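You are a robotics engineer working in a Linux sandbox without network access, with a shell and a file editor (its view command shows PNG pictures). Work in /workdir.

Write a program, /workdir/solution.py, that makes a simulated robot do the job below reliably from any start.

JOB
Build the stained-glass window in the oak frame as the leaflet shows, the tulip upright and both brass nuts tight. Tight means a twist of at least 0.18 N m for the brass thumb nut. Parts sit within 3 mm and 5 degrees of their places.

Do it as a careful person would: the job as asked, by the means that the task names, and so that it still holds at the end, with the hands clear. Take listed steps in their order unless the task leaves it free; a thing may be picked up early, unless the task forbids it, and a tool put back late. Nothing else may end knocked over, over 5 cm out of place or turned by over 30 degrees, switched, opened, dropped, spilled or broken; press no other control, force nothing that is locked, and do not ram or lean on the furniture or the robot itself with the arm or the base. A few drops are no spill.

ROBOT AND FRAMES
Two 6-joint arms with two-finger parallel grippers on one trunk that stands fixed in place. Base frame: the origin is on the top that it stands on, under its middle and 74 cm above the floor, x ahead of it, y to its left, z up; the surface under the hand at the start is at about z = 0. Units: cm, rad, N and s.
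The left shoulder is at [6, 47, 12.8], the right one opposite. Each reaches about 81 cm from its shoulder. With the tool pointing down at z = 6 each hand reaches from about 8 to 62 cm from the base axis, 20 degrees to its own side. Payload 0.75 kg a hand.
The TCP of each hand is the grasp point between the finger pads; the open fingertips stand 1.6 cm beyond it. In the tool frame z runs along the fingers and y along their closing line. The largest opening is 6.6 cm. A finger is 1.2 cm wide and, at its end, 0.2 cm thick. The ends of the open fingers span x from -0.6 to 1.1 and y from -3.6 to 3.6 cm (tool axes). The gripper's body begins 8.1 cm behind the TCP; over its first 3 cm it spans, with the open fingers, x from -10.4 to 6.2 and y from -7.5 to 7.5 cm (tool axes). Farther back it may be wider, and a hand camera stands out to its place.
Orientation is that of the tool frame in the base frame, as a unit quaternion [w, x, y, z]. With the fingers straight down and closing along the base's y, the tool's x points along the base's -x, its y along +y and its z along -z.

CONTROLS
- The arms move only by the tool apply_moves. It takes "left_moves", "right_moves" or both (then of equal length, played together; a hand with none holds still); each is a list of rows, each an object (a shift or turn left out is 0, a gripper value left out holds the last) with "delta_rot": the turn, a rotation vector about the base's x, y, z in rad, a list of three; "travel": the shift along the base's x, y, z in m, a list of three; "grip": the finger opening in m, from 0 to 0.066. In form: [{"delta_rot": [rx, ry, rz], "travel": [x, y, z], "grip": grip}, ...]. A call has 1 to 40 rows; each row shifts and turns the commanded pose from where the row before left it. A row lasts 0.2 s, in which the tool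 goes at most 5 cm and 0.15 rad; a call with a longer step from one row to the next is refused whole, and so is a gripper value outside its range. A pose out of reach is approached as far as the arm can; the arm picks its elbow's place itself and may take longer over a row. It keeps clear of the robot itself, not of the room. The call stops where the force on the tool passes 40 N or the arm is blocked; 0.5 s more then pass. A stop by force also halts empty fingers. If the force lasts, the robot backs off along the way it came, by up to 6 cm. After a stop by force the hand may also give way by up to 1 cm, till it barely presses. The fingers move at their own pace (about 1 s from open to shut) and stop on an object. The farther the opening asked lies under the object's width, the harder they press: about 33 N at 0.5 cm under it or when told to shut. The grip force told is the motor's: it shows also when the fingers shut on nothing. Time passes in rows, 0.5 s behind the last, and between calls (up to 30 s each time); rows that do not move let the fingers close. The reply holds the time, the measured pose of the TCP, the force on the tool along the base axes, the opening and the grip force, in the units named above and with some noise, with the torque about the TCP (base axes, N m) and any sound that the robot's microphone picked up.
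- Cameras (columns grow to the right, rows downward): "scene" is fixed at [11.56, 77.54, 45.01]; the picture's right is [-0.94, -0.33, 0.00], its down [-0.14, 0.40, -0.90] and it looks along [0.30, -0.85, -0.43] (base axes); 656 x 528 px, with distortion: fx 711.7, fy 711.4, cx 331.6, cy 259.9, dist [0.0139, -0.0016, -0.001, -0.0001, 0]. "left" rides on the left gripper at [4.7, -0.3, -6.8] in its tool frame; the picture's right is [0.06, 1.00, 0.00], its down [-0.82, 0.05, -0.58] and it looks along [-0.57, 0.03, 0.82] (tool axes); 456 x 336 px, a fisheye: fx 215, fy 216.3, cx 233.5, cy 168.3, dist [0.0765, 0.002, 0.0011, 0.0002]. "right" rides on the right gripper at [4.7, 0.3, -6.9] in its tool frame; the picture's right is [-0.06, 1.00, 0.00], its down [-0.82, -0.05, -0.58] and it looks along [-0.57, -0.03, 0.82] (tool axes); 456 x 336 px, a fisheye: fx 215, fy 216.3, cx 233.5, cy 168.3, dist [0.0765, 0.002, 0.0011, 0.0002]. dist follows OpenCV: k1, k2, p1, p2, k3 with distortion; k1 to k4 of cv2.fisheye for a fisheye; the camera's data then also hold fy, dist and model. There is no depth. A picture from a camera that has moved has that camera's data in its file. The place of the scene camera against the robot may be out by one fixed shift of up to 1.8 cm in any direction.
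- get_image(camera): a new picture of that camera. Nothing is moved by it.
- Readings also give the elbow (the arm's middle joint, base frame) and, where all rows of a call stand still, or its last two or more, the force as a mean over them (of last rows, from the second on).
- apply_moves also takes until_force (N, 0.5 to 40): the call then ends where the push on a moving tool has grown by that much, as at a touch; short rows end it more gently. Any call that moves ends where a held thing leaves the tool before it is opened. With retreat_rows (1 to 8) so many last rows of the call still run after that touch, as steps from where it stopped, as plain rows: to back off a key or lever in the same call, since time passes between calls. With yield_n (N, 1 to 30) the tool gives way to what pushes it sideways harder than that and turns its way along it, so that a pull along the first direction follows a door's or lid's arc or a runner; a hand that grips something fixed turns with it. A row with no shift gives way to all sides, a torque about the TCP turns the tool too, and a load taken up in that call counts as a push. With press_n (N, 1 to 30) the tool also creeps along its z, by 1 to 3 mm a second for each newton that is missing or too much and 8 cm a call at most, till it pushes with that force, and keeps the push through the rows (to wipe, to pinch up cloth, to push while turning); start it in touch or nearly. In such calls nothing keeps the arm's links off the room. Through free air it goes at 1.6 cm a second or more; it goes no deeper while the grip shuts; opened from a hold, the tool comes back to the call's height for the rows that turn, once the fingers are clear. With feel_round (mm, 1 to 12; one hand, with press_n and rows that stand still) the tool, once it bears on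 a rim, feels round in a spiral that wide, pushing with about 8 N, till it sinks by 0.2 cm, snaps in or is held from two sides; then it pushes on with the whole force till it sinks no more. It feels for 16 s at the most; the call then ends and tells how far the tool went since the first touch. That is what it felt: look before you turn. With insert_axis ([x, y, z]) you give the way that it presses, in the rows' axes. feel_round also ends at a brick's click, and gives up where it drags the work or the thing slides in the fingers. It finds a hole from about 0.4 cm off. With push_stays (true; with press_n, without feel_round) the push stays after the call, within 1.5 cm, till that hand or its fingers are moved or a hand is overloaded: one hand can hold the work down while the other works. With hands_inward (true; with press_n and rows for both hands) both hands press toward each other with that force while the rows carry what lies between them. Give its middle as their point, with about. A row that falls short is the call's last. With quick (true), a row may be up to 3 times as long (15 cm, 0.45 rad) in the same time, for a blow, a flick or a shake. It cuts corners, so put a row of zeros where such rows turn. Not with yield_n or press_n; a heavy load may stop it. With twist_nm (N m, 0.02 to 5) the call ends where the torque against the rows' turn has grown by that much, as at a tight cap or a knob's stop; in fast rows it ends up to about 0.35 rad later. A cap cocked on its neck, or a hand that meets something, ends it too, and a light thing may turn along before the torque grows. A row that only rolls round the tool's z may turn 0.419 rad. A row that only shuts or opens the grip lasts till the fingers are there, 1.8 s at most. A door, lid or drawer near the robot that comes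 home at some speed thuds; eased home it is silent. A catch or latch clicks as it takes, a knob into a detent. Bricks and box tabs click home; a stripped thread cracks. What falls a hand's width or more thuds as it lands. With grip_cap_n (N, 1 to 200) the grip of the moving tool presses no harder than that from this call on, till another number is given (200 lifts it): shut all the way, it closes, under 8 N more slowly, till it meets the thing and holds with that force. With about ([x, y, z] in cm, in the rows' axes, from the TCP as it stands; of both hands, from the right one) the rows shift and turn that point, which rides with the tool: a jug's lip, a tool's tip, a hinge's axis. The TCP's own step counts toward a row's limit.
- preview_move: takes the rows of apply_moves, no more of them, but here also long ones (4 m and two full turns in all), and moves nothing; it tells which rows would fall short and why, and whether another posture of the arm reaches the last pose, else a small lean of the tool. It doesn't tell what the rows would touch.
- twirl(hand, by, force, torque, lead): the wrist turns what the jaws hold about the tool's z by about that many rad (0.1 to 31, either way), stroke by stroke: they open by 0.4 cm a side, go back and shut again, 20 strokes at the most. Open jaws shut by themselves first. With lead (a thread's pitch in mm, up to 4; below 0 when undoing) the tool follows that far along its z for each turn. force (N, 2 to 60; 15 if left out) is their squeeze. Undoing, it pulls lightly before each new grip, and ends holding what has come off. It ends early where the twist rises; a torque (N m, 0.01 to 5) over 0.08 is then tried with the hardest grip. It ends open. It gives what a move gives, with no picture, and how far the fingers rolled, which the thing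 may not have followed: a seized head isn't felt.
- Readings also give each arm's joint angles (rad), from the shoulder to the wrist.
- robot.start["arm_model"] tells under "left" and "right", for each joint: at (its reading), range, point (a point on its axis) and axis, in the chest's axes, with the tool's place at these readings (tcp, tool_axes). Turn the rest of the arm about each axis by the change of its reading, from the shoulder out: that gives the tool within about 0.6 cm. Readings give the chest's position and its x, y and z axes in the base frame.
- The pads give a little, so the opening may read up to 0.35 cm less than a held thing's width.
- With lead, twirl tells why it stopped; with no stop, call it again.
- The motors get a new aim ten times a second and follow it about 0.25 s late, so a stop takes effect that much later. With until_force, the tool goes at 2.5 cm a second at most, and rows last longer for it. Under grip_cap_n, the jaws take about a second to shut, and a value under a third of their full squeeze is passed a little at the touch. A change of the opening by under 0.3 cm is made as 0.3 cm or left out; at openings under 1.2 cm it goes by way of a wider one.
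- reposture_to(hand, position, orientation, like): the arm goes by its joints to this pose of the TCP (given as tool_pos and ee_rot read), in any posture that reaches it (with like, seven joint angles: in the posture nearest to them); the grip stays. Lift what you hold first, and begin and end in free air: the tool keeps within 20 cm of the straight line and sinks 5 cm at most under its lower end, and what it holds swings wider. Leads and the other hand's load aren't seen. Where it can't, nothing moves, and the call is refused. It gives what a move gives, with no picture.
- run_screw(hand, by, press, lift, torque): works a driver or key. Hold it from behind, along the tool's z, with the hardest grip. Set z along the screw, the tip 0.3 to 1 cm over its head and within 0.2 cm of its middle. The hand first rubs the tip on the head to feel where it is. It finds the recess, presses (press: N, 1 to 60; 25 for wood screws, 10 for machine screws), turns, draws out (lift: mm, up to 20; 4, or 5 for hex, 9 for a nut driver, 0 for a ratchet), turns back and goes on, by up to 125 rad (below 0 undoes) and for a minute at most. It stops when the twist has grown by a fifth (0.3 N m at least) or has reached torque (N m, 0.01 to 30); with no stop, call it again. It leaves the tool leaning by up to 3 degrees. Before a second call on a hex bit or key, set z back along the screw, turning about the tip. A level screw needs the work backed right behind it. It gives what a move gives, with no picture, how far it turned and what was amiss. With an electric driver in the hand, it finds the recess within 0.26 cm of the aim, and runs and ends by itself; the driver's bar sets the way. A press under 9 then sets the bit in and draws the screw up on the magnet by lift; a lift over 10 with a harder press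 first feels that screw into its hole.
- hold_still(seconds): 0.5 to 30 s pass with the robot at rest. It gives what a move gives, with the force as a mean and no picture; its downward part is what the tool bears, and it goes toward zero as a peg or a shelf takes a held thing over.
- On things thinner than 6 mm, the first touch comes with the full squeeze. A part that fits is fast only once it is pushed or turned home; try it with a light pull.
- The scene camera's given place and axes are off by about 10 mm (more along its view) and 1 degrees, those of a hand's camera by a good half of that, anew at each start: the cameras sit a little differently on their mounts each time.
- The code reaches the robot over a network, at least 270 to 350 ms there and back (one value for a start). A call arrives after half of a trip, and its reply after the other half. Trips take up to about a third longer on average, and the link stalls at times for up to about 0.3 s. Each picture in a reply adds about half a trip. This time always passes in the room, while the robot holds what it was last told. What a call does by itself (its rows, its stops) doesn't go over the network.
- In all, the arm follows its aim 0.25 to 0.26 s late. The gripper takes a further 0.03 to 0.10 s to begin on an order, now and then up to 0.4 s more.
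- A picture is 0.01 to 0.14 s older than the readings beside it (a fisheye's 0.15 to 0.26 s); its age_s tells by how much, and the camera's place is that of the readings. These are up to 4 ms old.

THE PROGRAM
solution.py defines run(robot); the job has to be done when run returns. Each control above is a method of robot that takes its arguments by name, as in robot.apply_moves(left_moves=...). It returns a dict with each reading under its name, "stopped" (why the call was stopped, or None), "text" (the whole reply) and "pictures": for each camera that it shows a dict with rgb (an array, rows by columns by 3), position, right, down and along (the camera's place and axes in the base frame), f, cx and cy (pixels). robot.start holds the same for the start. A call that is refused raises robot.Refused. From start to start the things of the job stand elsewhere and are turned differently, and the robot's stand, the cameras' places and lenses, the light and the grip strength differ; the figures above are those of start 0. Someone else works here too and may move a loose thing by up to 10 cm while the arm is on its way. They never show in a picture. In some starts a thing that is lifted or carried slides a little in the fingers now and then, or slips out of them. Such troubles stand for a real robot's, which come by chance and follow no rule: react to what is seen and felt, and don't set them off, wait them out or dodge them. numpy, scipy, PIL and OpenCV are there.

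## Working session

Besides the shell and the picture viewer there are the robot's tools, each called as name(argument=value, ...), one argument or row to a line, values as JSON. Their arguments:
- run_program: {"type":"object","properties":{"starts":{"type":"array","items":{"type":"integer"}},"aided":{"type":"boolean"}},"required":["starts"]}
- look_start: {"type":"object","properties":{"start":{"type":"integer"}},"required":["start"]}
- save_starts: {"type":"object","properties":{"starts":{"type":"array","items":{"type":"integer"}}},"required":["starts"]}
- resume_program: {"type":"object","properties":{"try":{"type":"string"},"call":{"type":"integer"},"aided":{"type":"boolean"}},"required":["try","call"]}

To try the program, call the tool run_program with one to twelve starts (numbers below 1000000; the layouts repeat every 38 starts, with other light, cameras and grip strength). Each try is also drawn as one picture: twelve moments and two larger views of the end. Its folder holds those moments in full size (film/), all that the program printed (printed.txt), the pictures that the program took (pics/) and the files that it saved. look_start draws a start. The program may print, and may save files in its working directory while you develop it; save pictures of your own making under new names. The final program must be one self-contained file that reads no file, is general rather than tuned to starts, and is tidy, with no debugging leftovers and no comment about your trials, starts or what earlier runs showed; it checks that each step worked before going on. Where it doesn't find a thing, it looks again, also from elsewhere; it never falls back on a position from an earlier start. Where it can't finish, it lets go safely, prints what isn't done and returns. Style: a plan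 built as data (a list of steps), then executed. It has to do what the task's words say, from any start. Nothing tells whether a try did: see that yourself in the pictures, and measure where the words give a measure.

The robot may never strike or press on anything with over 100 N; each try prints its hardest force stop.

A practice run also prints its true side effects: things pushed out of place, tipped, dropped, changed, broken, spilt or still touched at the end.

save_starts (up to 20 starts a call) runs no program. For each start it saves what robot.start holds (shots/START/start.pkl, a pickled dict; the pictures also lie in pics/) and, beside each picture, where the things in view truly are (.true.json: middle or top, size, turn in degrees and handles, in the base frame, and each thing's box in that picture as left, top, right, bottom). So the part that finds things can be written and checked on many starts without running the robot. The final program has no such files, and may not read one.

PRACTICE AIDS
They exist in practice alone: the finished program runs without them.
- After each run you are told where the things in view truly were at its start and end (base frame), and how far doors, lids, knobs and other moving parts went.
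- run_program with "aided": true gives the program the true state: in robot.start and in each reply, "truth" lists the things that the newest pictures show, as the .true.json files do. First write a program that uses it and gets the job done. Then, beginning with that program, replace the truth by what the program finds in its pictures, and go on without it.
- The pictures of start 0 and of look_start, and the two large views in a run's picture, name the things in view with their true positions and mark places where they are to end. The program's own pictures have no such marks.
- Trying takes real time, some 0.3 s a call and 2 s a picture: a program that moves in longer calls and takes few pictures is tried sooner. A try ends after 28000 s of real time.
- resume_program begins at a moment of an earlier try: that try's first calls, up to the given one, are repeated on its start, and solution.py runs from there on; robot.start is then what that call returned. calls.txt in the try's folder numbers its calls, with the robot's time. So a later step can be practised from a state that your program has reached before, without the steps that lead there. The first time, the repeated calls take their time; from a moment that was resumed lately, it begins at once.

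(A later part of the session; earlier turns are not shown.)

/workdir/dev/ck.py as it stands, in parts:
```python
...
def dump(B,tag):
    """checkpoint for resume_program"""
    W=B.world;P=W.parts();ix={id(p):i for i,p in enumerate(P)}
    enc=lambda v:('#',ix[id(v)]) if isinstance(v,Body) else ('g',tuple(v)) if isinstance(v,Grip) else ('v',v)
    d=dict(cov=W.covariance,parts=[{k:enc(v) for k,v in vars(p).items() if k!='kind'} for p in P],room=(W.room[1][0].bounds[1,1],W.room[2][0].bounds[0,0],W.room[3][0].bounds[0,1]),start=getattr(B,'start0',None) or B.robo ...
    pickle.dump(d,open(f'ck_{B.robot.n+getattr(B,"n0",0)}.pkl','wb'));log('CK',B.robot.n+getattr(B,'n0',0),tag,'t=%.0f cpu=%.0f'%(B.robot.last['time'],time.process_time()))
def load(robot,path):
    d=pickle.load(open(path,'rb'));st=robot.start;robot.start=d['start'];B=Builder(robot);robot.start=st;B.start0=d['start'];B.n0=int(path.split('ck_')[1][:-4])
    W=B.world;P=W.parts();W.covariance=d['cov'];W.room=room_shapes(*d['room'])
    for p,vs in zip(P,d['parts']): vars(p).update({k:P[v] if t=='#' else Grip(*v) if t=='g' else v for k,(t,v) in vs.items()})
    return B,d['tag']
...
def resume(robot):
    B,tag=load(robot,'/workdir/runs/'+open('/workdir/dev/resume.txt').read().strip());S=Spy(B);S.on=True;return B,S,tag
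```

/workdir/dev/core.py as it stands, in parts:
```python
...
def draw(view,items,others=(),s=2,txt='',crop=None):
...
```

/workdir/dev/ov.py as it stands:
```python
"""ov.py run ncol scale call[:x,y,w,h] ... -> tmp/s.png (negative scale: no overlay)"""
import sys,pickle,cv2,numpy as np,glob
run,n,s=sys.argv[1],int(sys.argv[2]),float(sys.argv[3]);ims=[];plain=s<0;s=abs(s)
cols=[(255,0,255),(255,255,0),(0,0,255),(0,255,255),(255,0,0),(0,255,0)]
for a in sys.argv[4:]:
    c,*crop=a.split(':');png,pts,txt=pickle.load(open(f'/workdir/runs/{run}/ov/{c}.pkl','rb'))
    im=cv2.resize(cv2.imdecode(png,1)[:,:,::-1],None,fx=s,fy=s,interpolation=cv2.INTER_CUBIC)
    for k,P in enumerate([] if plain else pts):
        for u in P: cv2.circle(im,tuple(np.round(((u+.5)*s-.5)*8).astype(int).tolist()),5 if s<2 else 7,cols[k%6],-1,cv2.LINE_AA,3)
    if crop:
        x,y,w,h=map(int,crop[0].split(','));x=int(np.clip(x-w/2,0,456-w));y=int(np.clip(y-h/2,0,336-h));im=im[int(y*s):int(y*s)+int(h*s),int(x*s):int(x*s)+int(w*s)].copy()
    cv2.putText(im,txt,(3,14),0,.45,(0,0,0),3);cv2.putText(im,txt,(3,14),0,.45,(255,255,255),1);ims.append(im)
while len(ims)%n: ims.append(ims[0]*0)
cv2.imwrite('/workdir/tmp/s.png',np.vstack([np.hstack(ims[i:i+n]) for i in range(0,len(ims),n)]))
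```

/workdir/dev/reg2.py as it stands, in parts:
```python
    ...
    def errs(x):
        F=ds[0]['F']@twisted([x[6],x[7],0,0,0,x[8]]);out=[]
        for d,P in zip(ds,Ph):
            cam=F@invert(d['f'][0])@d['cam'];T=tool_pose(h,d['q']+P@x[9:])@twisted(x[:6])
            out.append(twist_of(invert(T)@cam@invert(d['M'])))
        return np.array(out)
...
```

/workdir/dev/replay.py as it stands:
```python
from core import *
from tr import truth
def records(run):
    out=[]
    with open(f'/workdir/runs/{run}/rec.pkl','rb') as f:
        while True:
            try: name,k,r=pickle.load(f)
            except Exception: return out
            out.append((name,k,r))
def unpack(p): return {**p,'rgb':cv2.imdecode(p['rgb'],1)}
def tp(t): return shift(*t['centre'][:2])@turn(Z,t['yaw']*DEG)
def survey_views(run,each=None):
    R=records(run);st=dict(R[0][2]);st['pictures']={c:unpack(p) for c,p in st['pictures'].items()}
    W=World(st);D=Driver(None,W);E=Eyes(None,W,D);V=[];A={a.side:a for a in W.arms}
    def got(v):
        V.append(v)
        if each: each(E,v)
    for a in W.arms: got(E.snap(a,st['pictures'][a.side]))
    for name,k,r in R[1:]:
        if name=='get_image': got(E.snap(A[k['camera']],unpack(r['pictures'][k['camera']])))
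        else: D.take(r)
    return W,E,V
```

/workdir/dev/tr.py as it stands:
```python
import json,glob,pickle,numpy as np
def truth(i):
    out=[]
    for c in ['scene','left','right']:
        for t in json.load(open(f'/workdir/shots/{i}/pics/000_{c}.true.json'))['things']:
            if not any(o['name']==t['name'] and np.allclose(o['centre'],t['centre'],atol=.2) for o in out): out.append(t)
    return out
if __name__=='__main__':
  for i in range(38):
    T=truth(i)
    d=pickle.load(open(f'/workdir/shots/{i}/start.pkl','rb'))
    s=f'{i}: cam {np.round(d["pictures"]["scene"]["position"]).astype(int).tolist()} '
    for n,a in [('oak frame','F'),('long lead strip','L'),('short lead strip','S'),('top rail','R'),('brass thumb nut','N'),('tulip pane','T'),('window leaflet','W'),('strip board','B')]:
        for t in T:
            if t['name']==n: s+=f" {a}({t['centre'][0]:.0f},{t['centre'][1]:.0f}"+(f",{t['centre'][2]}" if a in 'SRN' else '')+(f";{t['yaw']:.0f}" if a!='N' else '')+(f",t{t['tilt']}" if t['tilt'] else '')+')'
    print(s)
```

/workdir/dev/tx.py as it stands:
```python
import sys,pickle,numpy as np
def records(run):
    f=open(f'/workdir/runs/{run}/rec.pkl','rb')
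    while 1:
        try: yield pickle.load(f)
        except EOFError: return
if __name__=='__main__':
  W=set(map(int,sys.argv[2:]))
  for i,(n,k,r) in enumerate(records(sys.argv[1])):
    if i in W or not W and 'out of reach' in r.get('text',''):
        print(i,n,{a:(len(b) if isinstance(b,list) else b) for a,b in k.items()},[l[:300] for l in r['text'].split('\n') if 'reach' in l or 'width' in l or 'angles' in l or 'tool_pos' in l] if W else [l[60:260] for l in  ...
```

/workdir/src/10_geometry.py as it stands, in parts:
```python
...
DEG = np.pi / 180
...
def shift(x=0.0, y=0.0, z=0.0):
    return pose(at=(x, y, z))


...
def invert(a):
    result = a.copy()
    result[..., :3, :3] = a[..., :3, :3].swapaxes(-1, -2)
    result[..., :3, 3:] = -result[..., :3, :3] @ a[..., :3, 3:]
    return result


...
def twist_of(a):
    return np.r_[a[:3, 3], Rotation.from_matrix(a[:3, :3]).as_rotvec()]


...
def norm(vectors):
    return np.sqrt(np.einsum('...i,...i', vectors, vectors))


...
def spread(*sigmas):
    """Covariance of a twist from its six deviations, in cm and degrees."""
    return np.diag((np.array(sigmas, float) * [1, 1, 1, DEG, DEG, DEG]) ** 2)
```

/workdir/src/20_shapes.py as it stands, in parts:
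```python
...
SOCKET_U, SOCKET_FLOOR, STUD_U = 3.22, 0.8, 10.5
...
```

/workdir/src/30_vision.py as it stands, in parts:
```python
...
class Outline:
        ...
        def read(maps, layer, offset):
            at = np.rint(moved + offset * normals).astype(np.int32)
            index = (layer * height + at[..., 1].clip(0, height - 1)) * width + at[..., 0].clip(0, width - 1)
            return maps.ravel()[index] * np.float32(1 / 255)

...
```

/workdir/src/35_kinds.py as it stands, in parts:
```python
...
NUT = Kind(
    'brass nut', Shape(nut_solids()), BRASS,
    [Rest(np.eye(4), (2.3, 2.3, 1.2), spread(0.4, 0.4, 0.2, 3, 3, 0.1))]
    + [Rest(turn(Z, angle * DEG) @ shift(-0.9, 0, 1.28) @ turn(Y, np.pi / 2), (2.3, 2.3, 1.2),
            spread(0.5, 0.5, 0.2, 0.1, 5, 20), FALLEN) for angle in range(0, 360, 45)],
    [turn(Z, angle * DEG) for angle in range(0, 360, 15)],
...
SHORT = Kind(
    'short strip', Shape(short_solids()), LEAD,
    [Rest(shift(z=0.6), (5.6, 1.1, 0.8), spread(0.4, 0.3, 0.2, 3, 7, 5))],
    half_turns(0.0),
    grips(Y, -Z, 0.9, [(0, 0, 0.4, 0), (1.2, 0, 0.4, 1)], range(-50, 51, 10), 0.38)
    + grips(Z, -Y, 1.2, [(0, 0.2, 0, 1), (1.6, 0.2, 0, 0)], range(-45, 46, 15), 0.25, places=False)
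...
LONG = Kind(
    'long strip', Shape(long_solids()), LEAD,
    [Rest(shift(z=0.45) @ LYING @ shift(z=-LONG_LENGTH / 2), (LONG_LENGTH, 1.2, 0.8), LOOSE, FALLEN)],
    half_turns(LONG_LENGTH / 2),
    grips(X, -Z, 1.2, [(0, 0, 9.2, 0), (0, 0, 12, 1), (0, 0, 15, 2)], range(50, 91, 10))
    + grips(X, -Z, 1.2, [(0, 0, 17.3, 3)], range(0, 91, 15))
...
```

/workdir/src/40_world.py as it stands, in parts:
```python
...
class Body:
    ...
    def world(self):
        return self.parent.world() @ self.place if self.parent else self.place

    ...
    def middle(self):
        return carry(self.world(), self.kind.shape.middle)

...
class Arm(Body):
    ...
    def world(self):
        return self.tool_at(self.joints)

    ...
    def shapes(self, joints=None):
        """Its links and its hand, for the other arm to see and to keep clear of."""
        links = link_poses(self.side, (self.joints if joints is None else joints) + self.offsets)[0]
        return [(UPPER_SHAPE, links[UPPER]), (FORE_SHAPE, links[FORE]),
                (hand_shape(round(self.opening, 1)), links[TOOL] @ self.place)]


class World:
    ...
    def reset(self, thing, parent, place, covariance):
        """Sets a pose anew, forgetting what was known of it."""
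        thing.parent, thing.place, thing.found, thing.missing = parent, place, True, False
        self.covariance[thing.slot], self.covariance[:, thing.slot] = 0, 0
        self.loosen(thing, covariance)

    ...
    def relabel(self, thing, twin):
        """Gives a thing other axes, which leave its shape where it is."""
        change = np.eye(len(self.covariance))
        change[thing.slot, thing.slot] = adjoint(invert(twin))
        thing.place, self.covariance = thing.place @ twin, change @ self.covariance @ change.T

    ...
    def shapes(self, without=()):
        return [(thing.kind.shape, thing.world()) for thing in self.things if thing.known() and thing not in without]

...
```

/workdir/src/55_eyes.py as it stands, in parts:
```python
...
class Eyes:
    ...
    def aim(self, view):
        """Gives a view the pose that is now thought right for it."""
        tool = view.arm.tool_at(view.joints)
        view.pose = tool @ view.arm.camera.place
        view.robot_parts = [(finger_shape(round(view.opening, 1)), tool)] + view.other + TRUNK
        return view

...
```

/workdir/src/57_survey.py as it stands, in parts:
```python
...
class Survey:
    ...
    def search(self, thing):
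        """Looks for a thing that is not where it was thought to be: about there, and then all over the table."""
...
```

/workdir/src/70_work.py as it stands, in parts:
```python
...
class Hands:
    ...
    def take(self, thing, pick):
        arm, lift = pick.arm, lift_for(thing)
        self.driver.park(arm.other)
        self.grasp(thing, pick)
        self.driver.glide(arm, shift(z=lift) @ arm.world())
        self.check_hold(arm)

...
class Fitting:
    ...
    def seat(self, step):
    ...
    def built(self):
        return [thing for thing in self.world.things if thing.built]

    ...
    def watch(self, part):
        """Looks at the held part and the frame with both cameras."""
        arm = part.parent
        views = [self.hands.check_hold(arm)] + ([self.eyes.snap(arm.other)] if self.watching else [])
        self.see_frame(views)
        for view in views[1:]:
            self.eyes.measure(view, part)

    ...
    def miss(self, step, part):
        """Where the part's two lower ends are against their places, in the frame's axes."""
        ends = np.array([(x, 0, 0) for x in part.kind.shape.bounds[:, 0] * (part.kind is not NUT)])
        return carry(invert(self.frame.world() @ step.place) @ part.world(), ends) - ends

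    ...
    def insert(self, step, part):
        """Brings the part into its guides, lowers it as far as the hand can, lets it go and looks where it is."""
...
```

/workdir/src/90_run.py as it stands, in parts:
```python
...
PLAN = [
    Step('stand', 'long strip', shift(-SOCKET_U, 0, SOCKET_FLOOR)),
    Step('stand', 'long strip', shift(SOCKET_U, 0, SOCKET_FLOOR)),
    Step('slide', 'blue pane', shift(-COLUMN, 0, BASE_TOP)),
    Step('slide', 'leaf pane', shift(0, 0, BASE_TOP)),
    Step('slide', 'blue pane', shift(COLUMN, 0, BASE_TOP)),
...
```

```bash
cd /workdir && grep -n 'TRUTH.*long\|located\|STEP' runs/020_start392/log.txt | head -24 | cut -c1-150; for r in runs/020*; do echo $r $(grep -h 'located' $r/log.txt | head -2 | cut -c14-); done; python3 dev/ov.py 020_start392 2 1.9 198 214 216 257
```

```text
2:STEP 0 long strip
129:    TRUTH 139 long lead strip [17.  -5.7 10. ] 11.0 0
133: located 140 [ 0.01 -0.   -0.09  2.22 -0.9   0.11]
134:STEP 1 long strip
193:    TRUTH 197 long lead strip [23.3 -4.5 10. ] 10.0 0
196: located 198 [ 0.01  0.   -0.08 -1.66 -0.16  0.26]
197:STEP 2 blue pane
1260: located 1093 [ 0.02  0.01 -0.    0.1   0.35  0.17]
1261:STEP 3 leaf pane
1351: located 1178 [ 0.    0.03  0.01 -0.23  0.07  0.11]
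1352:STEP 4 blue pane
1411: located 1224 [ 0.01 -0.    0.   -0.14  0.15 -0.17]
1412:STEP 5 short strip
1515: located 1284 [-0.    0.04  0.26  2.79 -0.06 -0.04]
1516:STEP 6 short strip
1718:    TRUTH 1462 long lead strip [17.2 -5.5 10. ] 10.0 2
1893:    TRUTH 1612 long lead strip [23.4 -4.5 10. ] 12.0 1
1905: located 1613 [-0.04 -0.05 -0.07  0.84  0.14 -0.44]
1906:STEP 7 short strip
2033: located 1722 [ 0.04 -0.04 -0.04 -2.87 -0.18  0.09]
2034:STEP 8 amber pane
2160: located 1832 [-0.06  0.03  0.12 -0.57  0.42 -0.19]
2161:STEP 9 tulip pane
2274:    TRUTH 1933 long lead strip [17.  -5.7 10. ] 9.0 0
runs/020_start380 -0. 0. 0.04 -0.08 0.07 -0.47] [0. 0.01 0.04 0.07 0.22 0.32]
runs/020_start383 -0. 0.01 0.09 -0.26 -0.08 0.6 ] [-0. -0. 0.03 0.05 -0.02 0.18]
runs/020_start384 -0. -0.01 -0.03 0.02 0.05 0.57] [-0. -0.01 0. -0.06 -0.05 0.41]
runs/020_start386 -0.03 0.01 0.01 -0.31 0.09 -0.22] [-0. 0. -0. -0.29 0.12 -0.47]
runs/020_start389 -0. -0. 0.03 0.11 -0.06 0.51] 0.01 0. -0.01 0.19 0.05 0.38]
runs/020_start392 [ 0.01 -0. -0.09 2.22 -0.9 0.11] [ 0.01 0. -0.08 -1.66 -0.16 0.26]
runs/020_start393 0. -0.01 -0.08 1.73 -0.55 0.78] 0.02 0. -0. -0.22 -0. -1.13]
runs/020_start399 0.02 0.01 0.02 0.33 -0.04 -0.79] -0.01 0. -0.01 -0.1 0.04 0.46]
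runs/020_start401 [ 0.01 -0.01 -0.01 -0.1 -0.04 -1.23] [ 0.02 -0. -0.05 0.58 -0.24 1.24]
runs/020_start406 -0. 0.01 0.04 -0.18 -0.04 0.55] [ 0.01 0. -0.02 0. 0.02 -0.71]
runs/020_start411 -0. -0. -0.03 0.29 -0.04 -0.02] [-0.01 -0.01 -0.09 1.33 0.39 -0.09]
runs/020_start413 -0. -0. 0.03 -0.29 0.05 -0.33] [-0.03 -0. 0. 0.01 0.14 -0.13]
```

View /workdir/tmp/s.png

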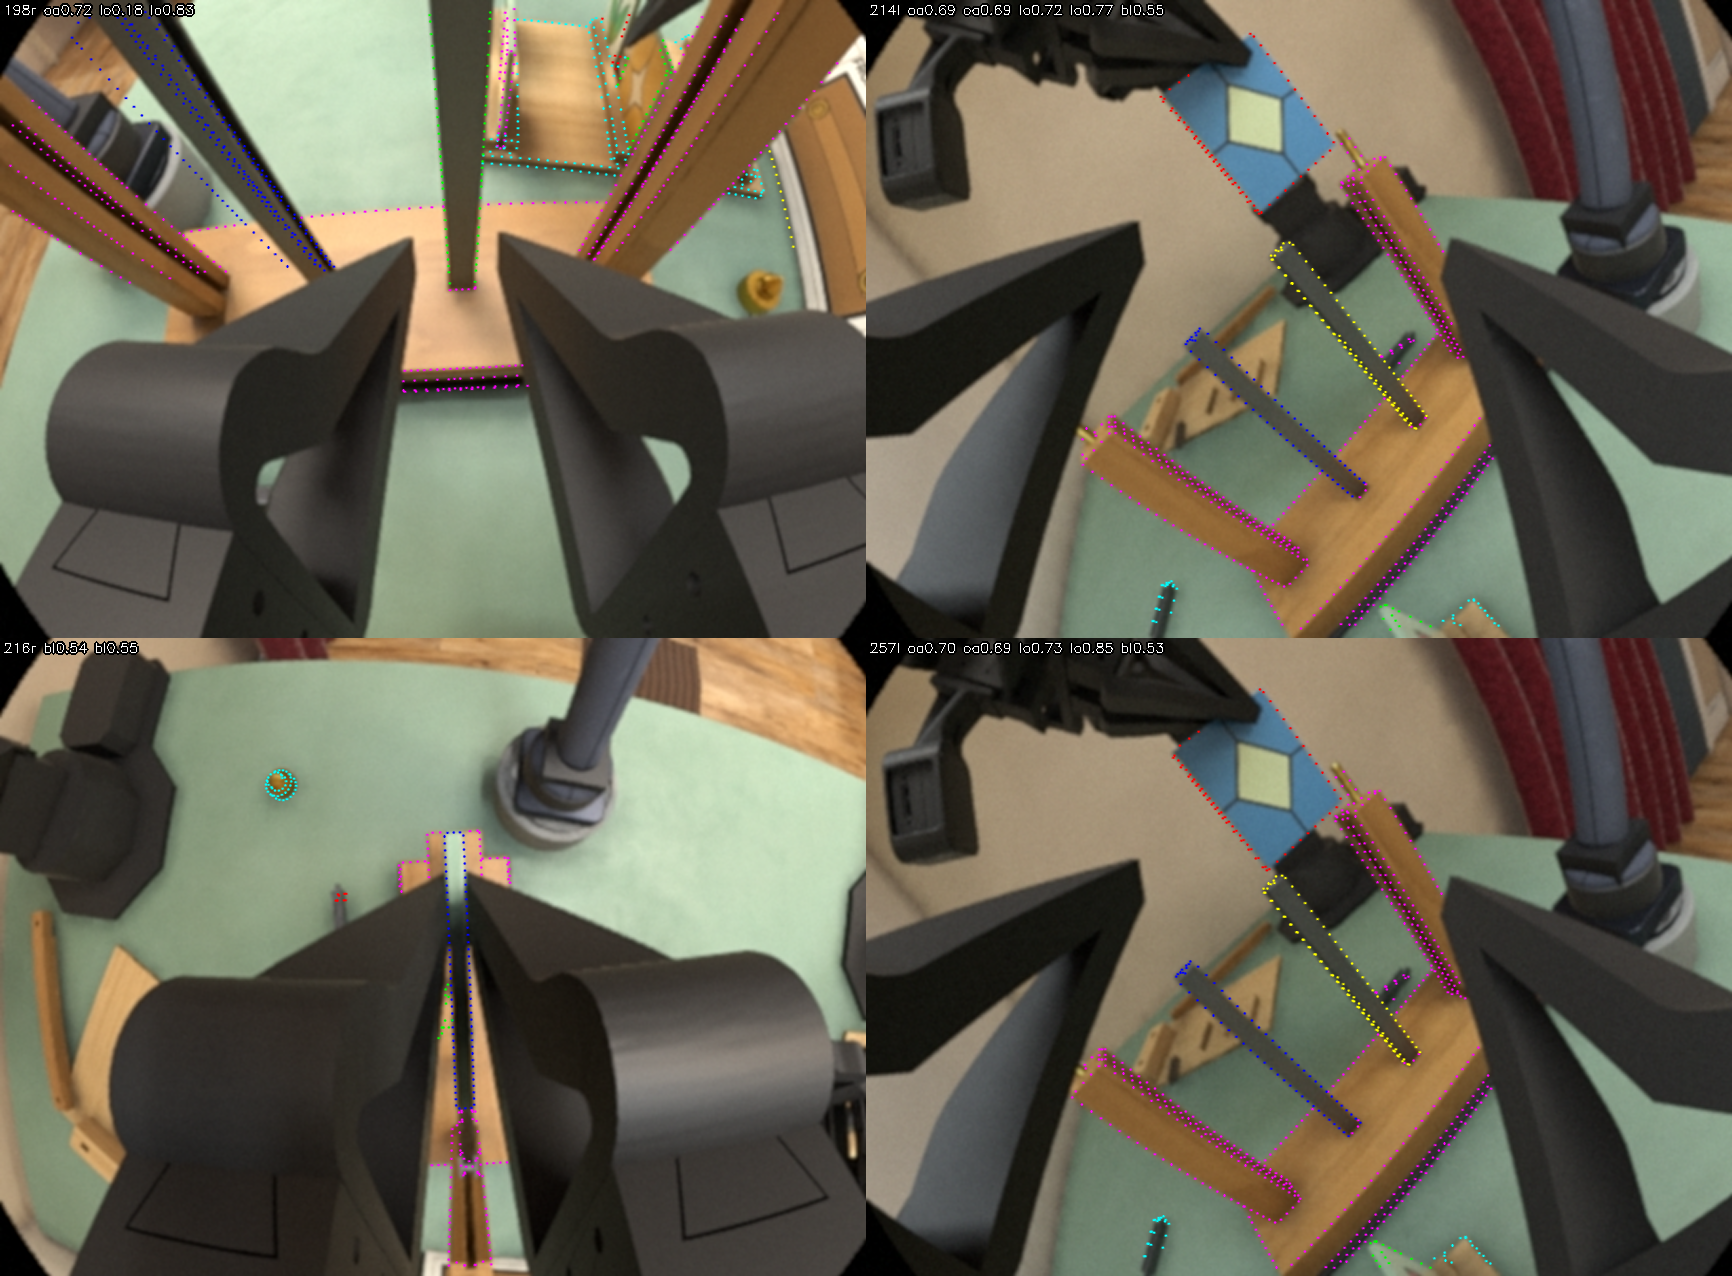

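```bash
cd /workdir && for a in "383 1" "401 0" "392 0" "384 1" "380 1"; do set -- $a; echo == $a; awk "/^STEP $2 /{p=1} /^STEP $(($2+1)) /{p=0} p" runs/020_start$1/log.txt | grep -v '^   try\|^CK' | awk '/^    at/{n++; last[n%6]=$0; next} /located/{for(i=1;i<=6;i++)print last[(n+i)%6]} {print}' | grep -v 'hold ' | cut -c1-130 | awk 'NR<=12{print;next}{a[NR]=$0}END{for(i=NR-13;i<=NR;i++)if(i>12)print a[i]}'; done
```

```text
== 383 1
STEP 1 long strip
  pic 57 r  oa0.86 lo0.94
  reach 58 long strip [ 45.98 -31.59  10.  ] right w 1.2 open 3.2 cost 1.1 askew [0. 0. 0.] misses 0
  pic 62 r  st0.94 lo0.86
  pic 64 r  st0.92 lo0.83
  shut 66 1.15 lean 50 [-0.   -0.02 -0.05  0.1  -0.   -0.  ]
    held-err 68 [ 0.44  0.38 -0.13] tilt 0 1
  pic 68 r  lo0.82
    held-err 72 [ 0.75  0.21 -0.28] tilt 1 1
  pic 72 r  lo0.87
    held-err 73 [ 0.71  0.22 -0.28] tilt 1 1
 over 73 release 0.0 watch True lean 51 frame-err [0.53 0.25]
  pic 158 l  oa0.72 oa0.72 lo0.55 lo0.51
    held-err 180 [ 0.46  0.38 -0.14] tilt 0 0
  pic 180 r  lo0.85
    held-err 181 [ 0.45  0.28 -0.14] tilt 0 0
  pic 181 l  oa0.71 oa0.72 lo0.56 lo0.55
    TRUTH 198 long lead strip [24.9 -1.5 10. ] 82.0 0
  pic 198 l 
    at 190 0.32 [0.13 0.13] z [3.35 3.35] F [ 0.78  0.9  -4.28]
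    at 191 -0.24 [0.08 0.08] z [2.61 2.61] F [-2.99 -4.02  0.12]
    at 192 -0.09 [0.14 0.15] z [3.01 3.01] F [0.75 0.12 1.15]
    at 193 -0.06 [0.18 0.18] z [1.95 1.96] F [-0.3   0.2   1.36]
    at 194 -0.08 [0.22 0.22] z [1.25 1.25] F [-2.74 -3.65  0.01]
    at 195 -0.08 [0.19 0.19] z [0.37 0.37] F [0.4  0.49 1.57]
 located 199 [-0.   -0.    0.03  0.05 -0.02  0.18]
== 401 0
STEP 0 long strip
  reach 26 long strip [ 55.25 -24.2   10.  ] right w 1.2 open 3.2 cost 1.37 askew [0. 0. 0.] misses 0
  pic 26 r  oa0.76 st0.50 st0.81 pa0.67 to0.77 to0.66 br0.77 sh0.59 sh0.69 sh0.43
  pic 31 r  st0.90 lo0.90
  pic 33 r  st0.91 lo0.95
  shut 35 1.18 lean 69 [-0.    0.14  0.    0.27  0.   -0.  ]
    held-err 37 [0.12 0.04 3.42] tilt 0 1
  pic 37 r  lo0.91
    held-err 43 [0.25 0.7  3.28] tilt 11 2
  pic 43 r  lo0.48 lo0.74
    held-err 44 [0.24 0.64 2.98] tilt 11 10
 over 44 release 0.0 watch True lean 71 frame-err [0.18 0.26]
  pic 337 l  oa0.59 oa0.60 lo0.63
    held-err 339 [ 0.1   0.37 -0.71] tilt 178 0
  pic 339 r  lo0.74
    held-err 340 [ 0.11  0.39 -0.71] tilt 178 0
  pic 340 l  oa0.59 oa0.60 lo0.60
    TRUTH 356 long lead strip [15.9 -8.9 10. ] 178.0 180
  pic 356 l 
    at 348 -0.01 [0.22 0.22] z [1.87 1.87] F [-0.42 -2.62  6.65]
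    at 349 -0.13 [0.1  0.11] z [3.36 3.35] F [ 0.85  0.15 -6.59]
    at 350 -0.04 [-0.06 -0.07] z [2.92 2.92] F [-0.68 -0.17  1.44]
    at 351 0.05 [-0.04 -0.04] z [1.99 2.  ] F [-0.12  0.89  2.27]
    at 352 0.08 [0.11 0.11] z [1.59 1.6 ] F [1.22 2.17 2.53]
    at 353 0.03 [0.05 0.05] z [0.57 0.58] F [-0.47  1.21  2.29]
 located 357 [ 0.01 -0.01 -0.01 -0.1  -0.04 -1.23]
== 392 0
STEP 0 long strip
  reach 26 long strip [ 44.98 -40.23  10.  ] right w 1.2 open 3.2 cost 0.9 askew [0. 0. 0.] misses 0
  pic 26 r  oa0.71 st0.87 sh0.63
  pic 30 r  st0.82 lo0.92
  pic 32 r  st0.84 lo0.93
  shut 34 1.15 lean 50 [ 0.   -0.12 -0.01 -0.01  0.    0.  ]
    held-err 36 [-0.1   0.01 -0.09] tilt 0 1
  pic 36 r  lo0.88
    held-err 40 [ 0.14 -0.34 -0.1 ] tilt 1 1
  pic 40 r  lo0.74
    held-err 41 [ 0.14 -0.34 -0.12] tilt 1 1
 over 41 release 0.0 watch True lean 50 frame-err [-0.03 -0.15]
  pic 104 l  oa0.78 lo0.58
    held-err 128 [-0.05 -0.2  -0.13] tilt 3 0
  pic 128 r  lo0.69 lo0.75
    held-err 129 [-0.06 -0.16 -0.13] tilt 3 1
  pic 129 l  oa0.78 lo0.56
    TRUTH 139 long lead strip [17.  -5.7 10. ] 11.0 0
  pic 139 l 
    at 131 0.07 [0.24 0.24] z [3. 3.] F [0.77 0.56 1.78]
    at 132 0.03 [0.07 0.07] z [2.92 2.92] F [ 1.02 -0.06  1.46]
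    at 133 0.14 [0.07 0.08] z [2.92 2.92] F [0.64 0.21 1.65]
    at 134 0.2 [0.17 0.17] z [2.06 2.07] F [0.19 2.76 2.23]
    at 135 0.2 [0.14 0.15] z [1.46 1.46] F [0.03 2.21 2.42]
    at 136 0.2 [0.14 0.15] z [0.51 0.51] F [0.45 1.79 2.38]
 located 140 [ 0.01 -0.   -0.09  2.22 -0.9   0.11]
== 384 1
STEP 1 long strip
  pic 77 r  oa0.82 lo0.86
  reach 78 long strip [ 37.42 -34.88  10.  ] right w 0.9 open 2.9 cost 3.42 askew [0. 0. 0.] misses 0
  pic 82 r  st0.84 lo0.64
  pic 84 r  st0.81 lo0.69
  shut 86 0.85 lean 15 [ 0.04 -0.    0.01 -0.    0.07 -0.  ]
    held-err 88 [-0.68 -0.08  0.01] tilt 0 0
  pic 88 r  lo0.69 lo0.69
    held-err 91 [-0.17  0.01  0.08] tilt 2 0
  pic 91 r  lo0.62 lo0.67
    held-err 92 [-0.15 -0.06  0.01] tilt 2 1
 over 92 release 0.0 watch True lean 14 frame-err [-0.31 -0.25]
  pic 134 l  oa0.67 oa0.67 lo0.60 lo0.60
    held-err 150 [-0.11  0.23  0.03] tilt 3 0
  pic 150 r  lo0.59 lo0.67
    held-err 151 [-0.21 -0.27 -0.12] tilt 3 3
  pic 151 l  oa0.67 oa0.67 lo0.60 lo0.60
    TRUTH 158 long lead strip [33.2 -0.1 10. ] -91.0 0
  pic 158 l 
    at 148 0.09 [0.09 0.09] z [3.27 3.27] F [-4.97 -7.7  -5.12]
    at 149 -0.03 [0.17 0.17] z [3.3  3.29] F [6.81 9.95 2.18]
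    at 152 -0.13 [-0.1 -0.1] z [2.74 2.74] F [6.98 9.59 1.72]
    at 153 -0.09 [-0.05 -0.05] z [1.93 1.93] F [5.99 9.11 1.09]
    at 154 -0.1 [-0.11 -0.11] z [1.28 1.28] F [6.56 9.89 0.7 ]
    at 155 -0.15 [-0.1  -0.11] z [0.1 0.1] F [5.78 9.04 0.85]
 located 159 [-0.   -0.01  0.   -0.06 -0.05  0.41]
== 380 1
STEP 1 long strip
  pic 54 r  oa0.90 lo0.91
  reach 55 long strip [ 47.58 -19.77  10.  ] right w 0.9 open 2.9 cost 3.57 askew [0. 0. 0.] misses 0
  pic 60 r  st0.87 lo0.79
  pic 62 r  st0.87 lo0.80
  shut 65 0.82 lean 30 [-0.08  0.   -0.03 -0.    0.22  0.  ]
    held-err 67 [ 0.04  0.04 -0.12] tilt 0 0
  pic 67 r  lo0.77
    held-err 70 [-0.06 -0.01 -0.13] tilt 0 1
  pic 70 r  lo0.65 lo0.69
    held-err 71 [-0.08 -0.11 -0.12] tilt 0 1
 over 71 release 0.0 watch True lean 30 frame-err [-0.25  0.17]
  pic 165 l  oa0.77 lo0.73 lo0.53
    held-err 185 [-0.25  0.73 -0.16] tilt 4 0
  pic 185 r  lo0.58 lo0.66
    held-err 186 [-0.31  0.07 -0.11] tilt 4 4
  pic 186 l  oa0.76 lo0.73 lo0.65
    TRUTH 202 long lead strip [37.   2.9 10. ] -91.0 0
  pic 202 l 
    at 194 0.09 [0.11 0.12] z [2.94 2.94] F [0.98 0.58 1.65]
    at 195 0.18 [-0.11 -0.11] z [2.93 2.93] F [-2.81 -3.4  -0.94]
    at 196 0.17 [0.04 0.03] z [2.72 2.72] F [1.5  1.42 1.82]
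    at 197 0.27 [0.19 0.2 ] z [2.12 2.12] F [5.47 6.61 1.05]
    at 198 0.26 [0.12 0.13] z [1.41 1.41] F [2.08 2.31 0.71]
    at 199 0.25 [0.17 0.17] z [0.59 0.59] F [0.9  0.76 1.94]
 located 203 [0.   0.01 0.04 0.07 0.22 0.32]
```

```bash
cd /workdir && python3 dev/ov.py 020_start401 2 1.6 33 37 43 44; python3 - <<'E'
import sys;sys.path.insert(0,'dev')
from tx import records
for i,(n,k,r) in enumerate(records('020_start401')):
    if 34<=i<=42:
        print(i,n,r.get('right_tool_pos'),r.get('right_ft_force'),r.get('right_wrist_torque'),r.get('right_grip_width'),r.get('right_grip_force'),[(t['name'],t['centre'],t['tilt']) for t in r.get('truth') or [] if 'long' in t['name'] or 'board' in t['name']])
    if i>42:break
import glob
for d in sorted(glob.glob('runs/020*')):
    m={'left':0,'right':0}
    for i,(n,k,r) in enumerate(records(d[5:])):
        for s in m: m[s]=max(m[s],r.get(s+'_grip_force',0))
        if i>400:break
    print(d,m)
E
```

```text
34 apply_moves [53.72, -23.53, 10.17] [-4.4, -3.3, 2.1] [-0.01, -0.08, -0.14] 3.19 0.0 [('long lead strip', [55.1, -24.3, 10.0], 0), ('long lead strip', [55.2, -30.2, 10.0], 0), ('strip board', [44.9, -29.7, 1.9], 0)]
35 apply_moves [53.75, -23.48, 10.12] [-4.8, -2.9, 1.1] [-0.05, -0.1, -0.06] 1.18 21.0 [('long lead strip', [55.1, -24.4, 10.0], 1), ('long lead strip', [55.2, -30.2, 10.0], 0), ('strip board', [44.9, -29.7, 1.9], 0)]
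36 apply_moves [53.71, -23.52, 13.76] [1.3, 1.8, -6.0] [-0.08, -0.11, -0.1] 1.18 21.3 [('long lead strip', [55.1, -24.4, 10.1], 0), ('long lead strip', [55.1, -30.2, 10.0], 0), ('strip board', [44.9, -29.7, 1.9], 0)]
37 get_image None None None None None [('long lead strip', [55.1, -24.4, 10.2], 0), ('long lead strip', [55.1, -30.2, 10.0], 0), ('strip board', [44.9, -29.7, 1.9], 0)]
38 apply_moves [58.33, -43.51, 52.87] [8.0, 1.8, 4.5] [-0.07, 0.2, -0.04] 1.18 20.6 [('long lead strip', [60.6, -42.3, 55.1], 138), ('long lead strip', [55.1, -30.2, 10.0], 0)]
39 apply_moves [21.11, -3.03, 48.98] [6.9, 6.7, 1.9] [0.04, 0.04, 0.16] 1.18 20.9 [('long lead strip', [22.2, -0.1, 49.6], 79), ('long lead strip', [55.1, -30.2, 10.0], 0)]
40 apply_moves [15.72, -9.94, 18.42] [0.5, 0.6, 2.0] [-0.15, -0.11, -0.04] 1.18 21.0 [('long lead strip', [16.2, -8.9, 15.4], 0), ('long lead strip', [55.1, -30.2, 10.0], 0)]
41 apply_moves [15.64, -9.57, 15.39] [-2.0, -1.8, 9.0] [-0.19, -0.03, -0.07] 1.18 19.9 [('long lead strip', [16.2, -9.1, 12.5], 11), ('long lead strip', [55.1, -30.2, 10.0], 0)]
42 apply_moves [15.6, -9.51, 15.38] [-1.8, -1.6, 7.9] [-0.07, 0.02, -0.02] 1.18 21.4 [('long lead strip', [16.3, -9.1, 12.5], 11), ('long lead strip', [55.1, -30.2, 10.0], 0)]
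runs/020_start380 {'left': 33.7, 'right': 33.8}
runs/020_start383 {'left': 33.8, 'right': 33.7}
runs/020_start384 {'left': 21.4, 'right': 21.7}
runs/020_start386 {'left': 27.6, 'right': 27.9}
runs/020_start389 {'left': 32.5, 'right': 32.9}
runs/020_start392 {'left': 0.2, 'right': 33.8}
runs/020_start393 {'left': 33.8, 'right': 33.7}
runs/020_start399 {'left': 33.6, 'right': 33.9}
runs/020_start401 {'left': 0.2, 'right': 21.7}
runs/020_start406 {'left': 33.6, 'right': 34.0}
runs/020_start411 {'left': 33.7, 'right': 33.8}
runs/020_start413 {'left': 22.9, 'right': 22.7}
```

View /workdir/tmp/s.png

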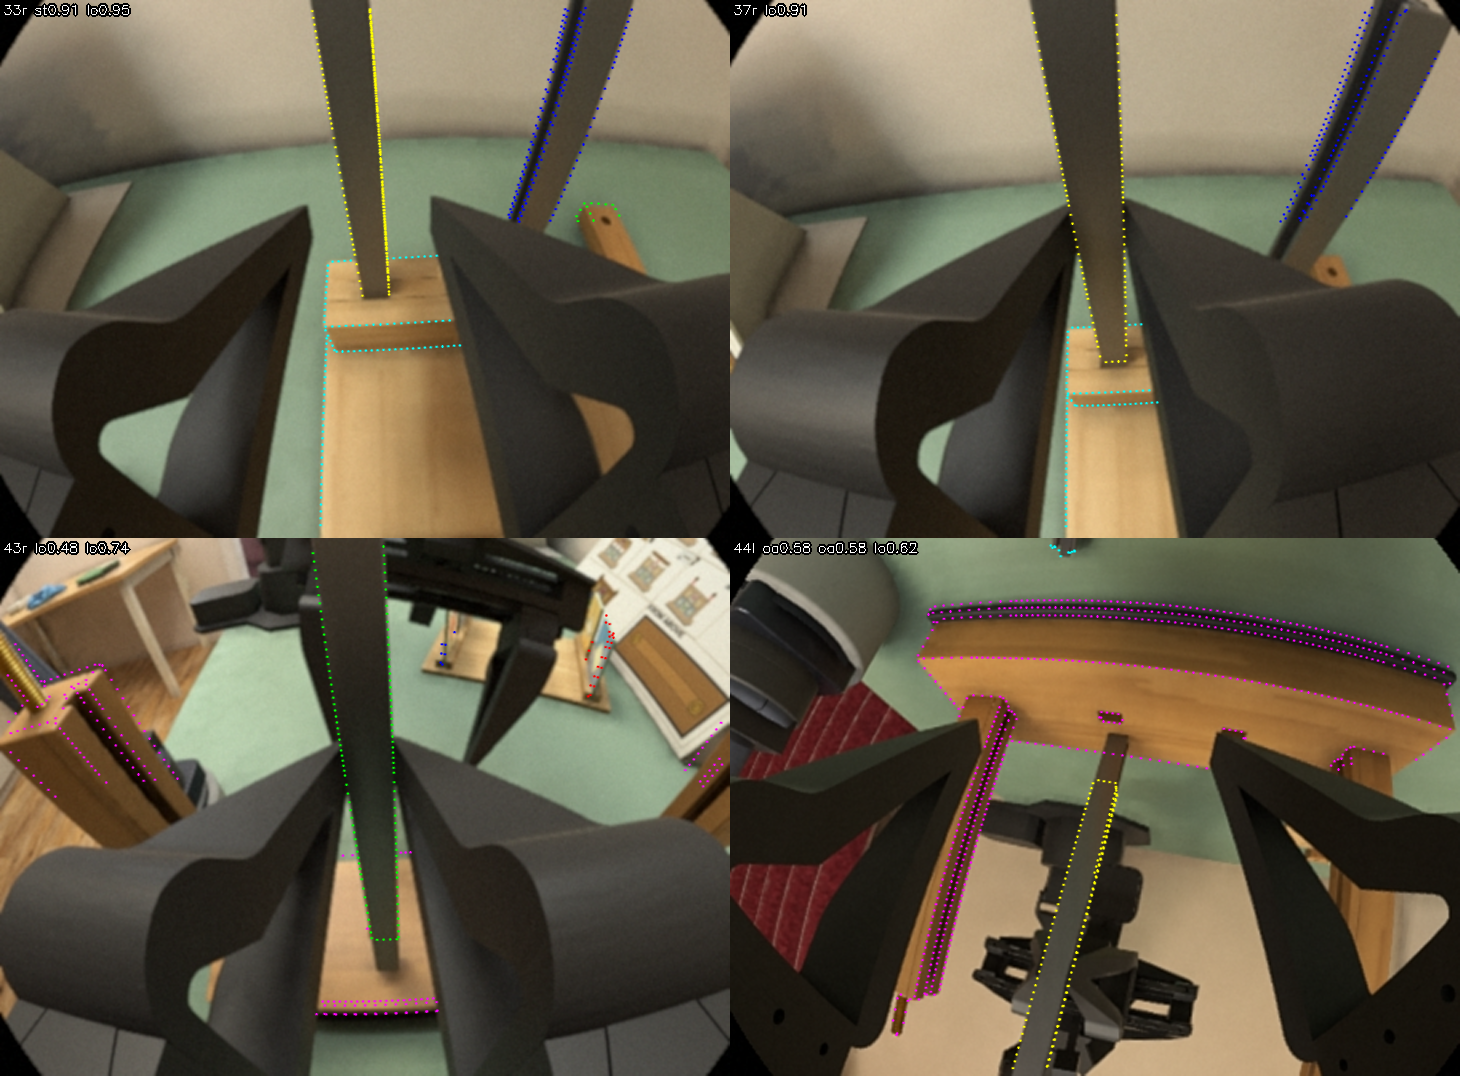

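```bash
cd /workdir && cat dev/core.py dev/build.py dev/fake.py dev/fk.py; cp -r src src_old7
```

```text
"""loads the src modules into one namespace, plus drawing helpers"""
import glob,pickle,time,sys,os
os.environ.setdefault('OPENBLAS_NUM_THREADS','1')
for _f in sorted(glob.glob('/workdir/src/*.py')): exec(compile(open(_f).read(),_f,'exec'))
np.set_printoptions(precision=2,suppress=True,linewidth=200)
def rq(r,h):
    j=r[h+'_joint angles']; s=-1 if h=='left' else 1
    return np.array([s*j[0],j[1],j[3],s*j[4],j[5],s*j[6]])
def rpose(r,h):
    w,x,y,z=r[h+'_ee_rot']; return pose(Rotation.from_quat([x,y,z,w]).as_matrix(),r[h+'_tool_pos'])
def draw(view,items,others=(),s=2,txt='',crop=None):
    im=cv2.resize(np.ascontiguousarray(view.rgb[:,:,::-1]),None,fx=s,fy=s,interpolation=cv2.INTER_CUBIC)
    cols=[(255,0,255),(255,255,0),(0,0,255),(0,255,255),(255,0,0),(0,255,0)]
    for k,(sh,pl) in enumerate(items):
        rp=view.robot_parts;view.robot_parts=[p for p in rp if p[1] is not pl]
        o=Outline(view,sh,pl,[i for i in list(items)+list(others) if i[1] is not pl],gap=6/s);view.robot_parts=rp
        for u in o.projected(pl)[0]: cv2.circle(im,tuple(np.round(((u+.5)*s-.5)*8).astype(int).tolist()),6 if s<4 else 9,cols[k%6],-1,cv2.LINE_AA,3)
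    if crop is not None:
        x,y,w,h=crop;x=int(np.clip(x-w/2,0,456-w));y=int(np.clip(y-h/2,0,336-h));im=im[y*s:(y+h)*s,x*s:(x+w)*s].copy()
    cv2.putText(im,txt,(5,18),0,.55,(0,0,0),4);cv2.putText(im,txt,(5,18),0,.55,(255,255,255),1);return im
def sheet(ims,n,f='/workdir/tmp/s.png'):
    ims=list(ims)
    while len(ims)%n: ims.append(ims[0]*0)
    cv2.imwrite(f,np.vstack([np.hstack(ims[i:i+n]) for i in range(0,len(ims),n)]))
"""build.py [dev hook files...] -> solution.py"""
import glob,sys
s=''.join(open(f).read() for f in sorted(glob.glob('/workdir/src/*.py')))
for f in sys.argv[1:]: s+='\n\n'+open('/workdir/dev/'+f).read()
open('/workdir/solution.py','w').write(s);compile(s,'solution.py','exec');print(s.count('\n'),'lines')
"""a kinematic stand-in for the robot, for crash tests"""
class Fake:
    class Refused(Exception): pass
    def __init__(s,n):
        s.start=pickle.load(open(f'/workdir/shots/{n}/start.pkl','rb'));s.T={h:tool_reading(h,s.start) for h in SHOULDERS};s.g={h:6.6 for h in s.T};s.t=0
        s.M={h:invert(s.T[h])@camera_pose(s.start['pictures'][h]) for h in s.T}
    def reply(s):
        r=dict(stopped=None,text='',time=s.t)
        for h,T in s.T.items(): r[h+'_tool_pos']=T[:3,3].copy();r[h+'_ee_rot']=np.roll(Rotation.from_matrix(T[:3,:3]).as_quat(),1);r[h+'_grip_width']=s.g[h];r[h+'_ft_force']=np.zeros(3);r[h+'_wrist_torque']=np.zeros(3)
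        return r
    def apply_moves(s,**k):
        for h in s.T:
            for r in k.get(h+'_moves',[]):
                d=np.array(r.get('travel',[0,0,0]))*100;w=np.array(r.get('delta_rot',[0,0,0.]));assert norm(d)<=5 and norm(w)<=.15,(d,w)
                s.T[h]=pose(turn(w,1.)[:3,:3]@s.T[h][:3,:3],s.T[h][:3,3]+d);s.t+=.2
                if 'grip' in r: s.g[h]=r['grip']*100
        s.t+=.8;r=s.reply()
        if 'twist_nm' in k:
            s.k=getattr(s,'k',0)+sum(norm(np.array(x.get('delta_rot',[0,0,0.]))) for h in s.T for x in k.get(h+'_moves',[]))
        return r
    def hold_still(s,seconds): return s.reply()
    def get_image(s,camera):
        C=s.T[camera]@s.M[camera];s.t+=.5
        return {'pictures':{camera:{**s.start['pictures'][camera],'position':C[:3,3],'right':C[:3,0],'down':C[:3,1],'along':C[:3,2]}}}
import os,pickle,sys;os.makedirs('/workdir/tmp/fk',exist_ok=True);os.chdir('/workdir/tmp/fk')
exec(open('/workdir/solution.py').read());exec(open('/workdir/dev/fake.py').read())
sys.path.insert(0,'/workdir/dev');import lay2
I=int(sys.argv[1])
def srun(s,start):
    W,S=lay2.world_of(I)
    for a,b in zip(s.world.things,W.things):
        a.name=b.name
        if b.found: s.world.reset(a,None,b.place,np.zeros((6,6)))
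    s.world.room=room_shapes(W.room[1][0].bounds[1,1],W.room[2][0].bounds[0,0],W.room[3][0].bounds[0,1])
    for a in s.world.arms: s.eyes.snap(a,start['pictures'][a.side])
Survey.run=srun;Eyes.measure=lambda s,v,t,e=0:Fit(0,0,0,.8,50);Eyes.measure_fingers=lambda s,v:0
g=Driver.grip
def grip(s,arm,o,**k): g(s,arm,o or s.w-.1,**k)
Driver.grip=grip;_co=Hands.reach
def co(s,t,p): s.driver.w=p.grip.width;_co(s,t,p)
Hands.reach=co;_st=Fitting.stroke
def st(s,step,pick,h,*a): r=_st(s,step,pick,h,*a);return (r[0],False) if h>0 else (.1,True)
Fitting.stroke=st
_fs=Fitting.feel_stud;Fitting.feel_stud=lambda s,st,n,top:(_fs(s,st,n,top),top)[1]
open('log.txt','w');run(Fake(I))
```

```bash
cd /workdir && cat > dev/ins.py <<'E'
"""ins.py tag runglob [steps]: replays recorded insertions through the present estimator; prints the estimated miss at the real entry"""
from core import *
from replay import records,unpack
import re
exec(open('/workdir/dev/ck.py').read())
log=lambda *a:None
class R0:
    n=0
    def __init__(s,st): s.start=st
def events(run):
    L=open(f'/workdir/runs/{run}/log.txt').read().split('\n');out=[];cur=None
    for l in L:
        m=re.match(r"CK (\d+) \((\d+), 'held'\)",l)
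        if m: cur=dict(ck=int(m[1]),k=int(m[2]),ats=[],stud=None)
        elif cur and l.startswith('    at '):
            z=[float(x) for x in re.search(r'z \[(.*?)\]',l)[1].split()];cur['ats'].append((int(l.split()[1]),np.mean(z)))
        elif cur and l.startswith('TROUBLE'): cur['fail']=True;out.append(cur);cur=None
        elif cur and l.startswith(' located'): out.append(cur);cur=None
    return out
def replay(run,R,e,verbose=False,show=None):
    B,_=load(R0(None),f'/workdir/runs/{run}/ck_{e["ck"]}.pkl');W,F,E,D=B.world,B.fitting,B.eyes,B.driver
    step=PLAN[e['k']];arm=[a for a in W.arms if a.load][0];part=arm.load;seat=F.seat(step)
    for t in F.built():
        if t.kind is LONG: W.reset(t,B.frame,shift(np.sign(t.place[0,3])*SOCKET_U,0,SOCKET_FLOOR),STANDING if 'STANDING' in globals() else spread(.03,.03,.02,.05,.05,1.5))
    lim=seat.entry-(0.3 if part.kind is NUT else 1.0 +.3*(part.kind is SHORT))
    end=next((c for c,z in e['ats'] if z<lim and all(z2<seat.entry for c2,z2 in e['ats'] if c2>c)),None) if not e.get('fail') else e['ats'][-1][0] if e['ats'] else None
    if end is None: return
    A={a.side:a for a in W.arms};i=e['ck']+1;first=True;obs=0;errs=[]
    while i<=end:
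        n,k,r=R[i]
        if n=='get_image':
            if first:
                first=False;tw=min(part.kind.twins,key=lambda t:norm(twist_of(invert(seat.place)@part.world()@t)[3:]));W.relabel(part,tw)
            pics=[]
            while R[i][0]=='get_image': pics.append(R[i]);i+=1
            q=list(pics);F.watching=len(pics)>1;obs+=len(pics)>1
            class Rob:
                def get_image(s,camera): p=q.pop(0);assert p[1]['camera']==camera;return {'pictures':{camera:unpack(p[2]['pictures'][camera])}}
            E.robot=Rob();V=[];sn=E.snap
            E.snap=lambda a:(V.append(sn(a)),V[-1])[1]
            try: F.watch(part)
            except Trouble as t: print('  trouble',t)
            E.snap=sn
            T=[t for t in pics[-1][2].get('truth') or [] if part.name.split()[0] in t['name'] and norm(part.middle()-t['centre'])<5]
            if T: errs.append(T[0]['tilt']-np.arccos(abs(part.world()[2,2]))/DEG if T[0]['tilt']<90 else 180-T[0]['tilt']-np.arccos(abs(part.world()[2,2]))/DEG)
            if verbose: print('  ',i,F.miss(step,part).ravel(),twist_of(invert(seat.place)@part.world())[3:]/DEG,T and T[0]['tilt'],part.middle()-(T[0]['centre'] if T else 0))
            if show is not None: show+=[draw(E.aim(v),W.shapes(),s=2,txt=str(i)) for v in V]
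        else: D.take(r);i+=1
    return F.miss(step,part),obs,errs,part.kind.name
if __name__=='__main__':
    rows=[]
    for d in sorted(sum((glob.glob('/workdir/runs/'+g+'*') for g in sys.argv[2].split(',')),[])):
        run=os.path.basename(d);R=records(run)
        for e in events(run):
            if len(sys.argv)>3 and str(e['k']) not in sys.argv[3].split(','): continue
            if e.get('fail') or len(e['ats'])>130: continue
            o=replay(run,R,e)
            if o: rows.append((run,e['k'],len(e['ats']),*o))
    pickle.dump(rows,open(f'/workdir/tmp/ins_{sys.argv[1]}.pkl','wb'))
E
cat > dev/insr.py <<'E'
import pickle,sys,numpy as np
np.set_printoptions(precision=2,suppress=True,linewidth=200)
for tag in sys.argv[1:]:
    import glob
    rows=sum((pickle.load(open(f,'rb')) for f in sorted(glob.glob(f'/workdir/tmp/ins_{tag}_?.pkl'))),[]);print(tag)
    for kind in ('long strip','pane','short strip','top rail','brass nut'):
        for ob in (1,0):
            r=[x for x in rows if x[-1]==kind and (x[4]>0)==ob]
            if not r: continue
            m=np.array([[x[3][:,0].mean(),x[3][:,1].mean(),np.ptp(x[3][:,1])] for x in r]);t=np.concatenate([x[5] for x in r])
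            print('  %-12s obs %d n %2d rms'%(kind,ob,len(r)),np.sqrt((m**2).mean(0)),'tilt rms %.2f'%np.sqrt(np.mean(t**2)),'bad',[(x[0][-3:],x[1],x[2],*np.round(a[:2],2).tolist()) for x,a in zip(r,m) if np.abs(a[:2]).max()>.22])
E
cat > dev/insall.sh <<'E'
cd /workdir/dev; python3 ins.py $1_a 020_start38,020_start399 $2 & python3 ins.py $1_b 020_start4,020_start392,020_start393 $2; wait; python3 insr.py $1
E
time bash dev/insall.sh base
```

```text
base
  long strip   obs 1 n 24 rms [0.17 0.12 0.01] tilt rms 0.69 bad [('380', 1, 116, 0.64, 0.08), ('384', 1, 55, 0.34, -0.41)]
  pane         obs 1 n 46 rms [0.11 0.07 0.03] tilt rms 0.55 bad [('389', 3, 25, 0.51, -0.02), ('399', 3, 22, 0.31, 0.01)]
  pane         obs 0 n 14 rms [0.13 0.08 0.02] tilt rms 0.70 bad [('399', 2, 11, -0.43, -0.01)]
  short strip  obs 1 n  6 rms [0.09 0.11 0.04] tilt rms 7.25 bad []
  short strip  obs 0 n 23 rms [0.07 0.11 0.02] tilt rms 5.04 bad [('392', 6, 10, -0.01, -0.27)]
  top rail     obs 1 n  9 rms [0.06 0.07 0.05] tilt rms 0.66 bad []
  brass nut    obs 1 n  7 rms [0.05 0.09 0.  ] tilt rms 1.12 bad []
  brass nut    obs 0 n  2 rms [0.03 0.05 0.  ] tilt rms 0.55 bad []
real	1m7.019s
user	1m50.792s
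sys	0m3.313s
```

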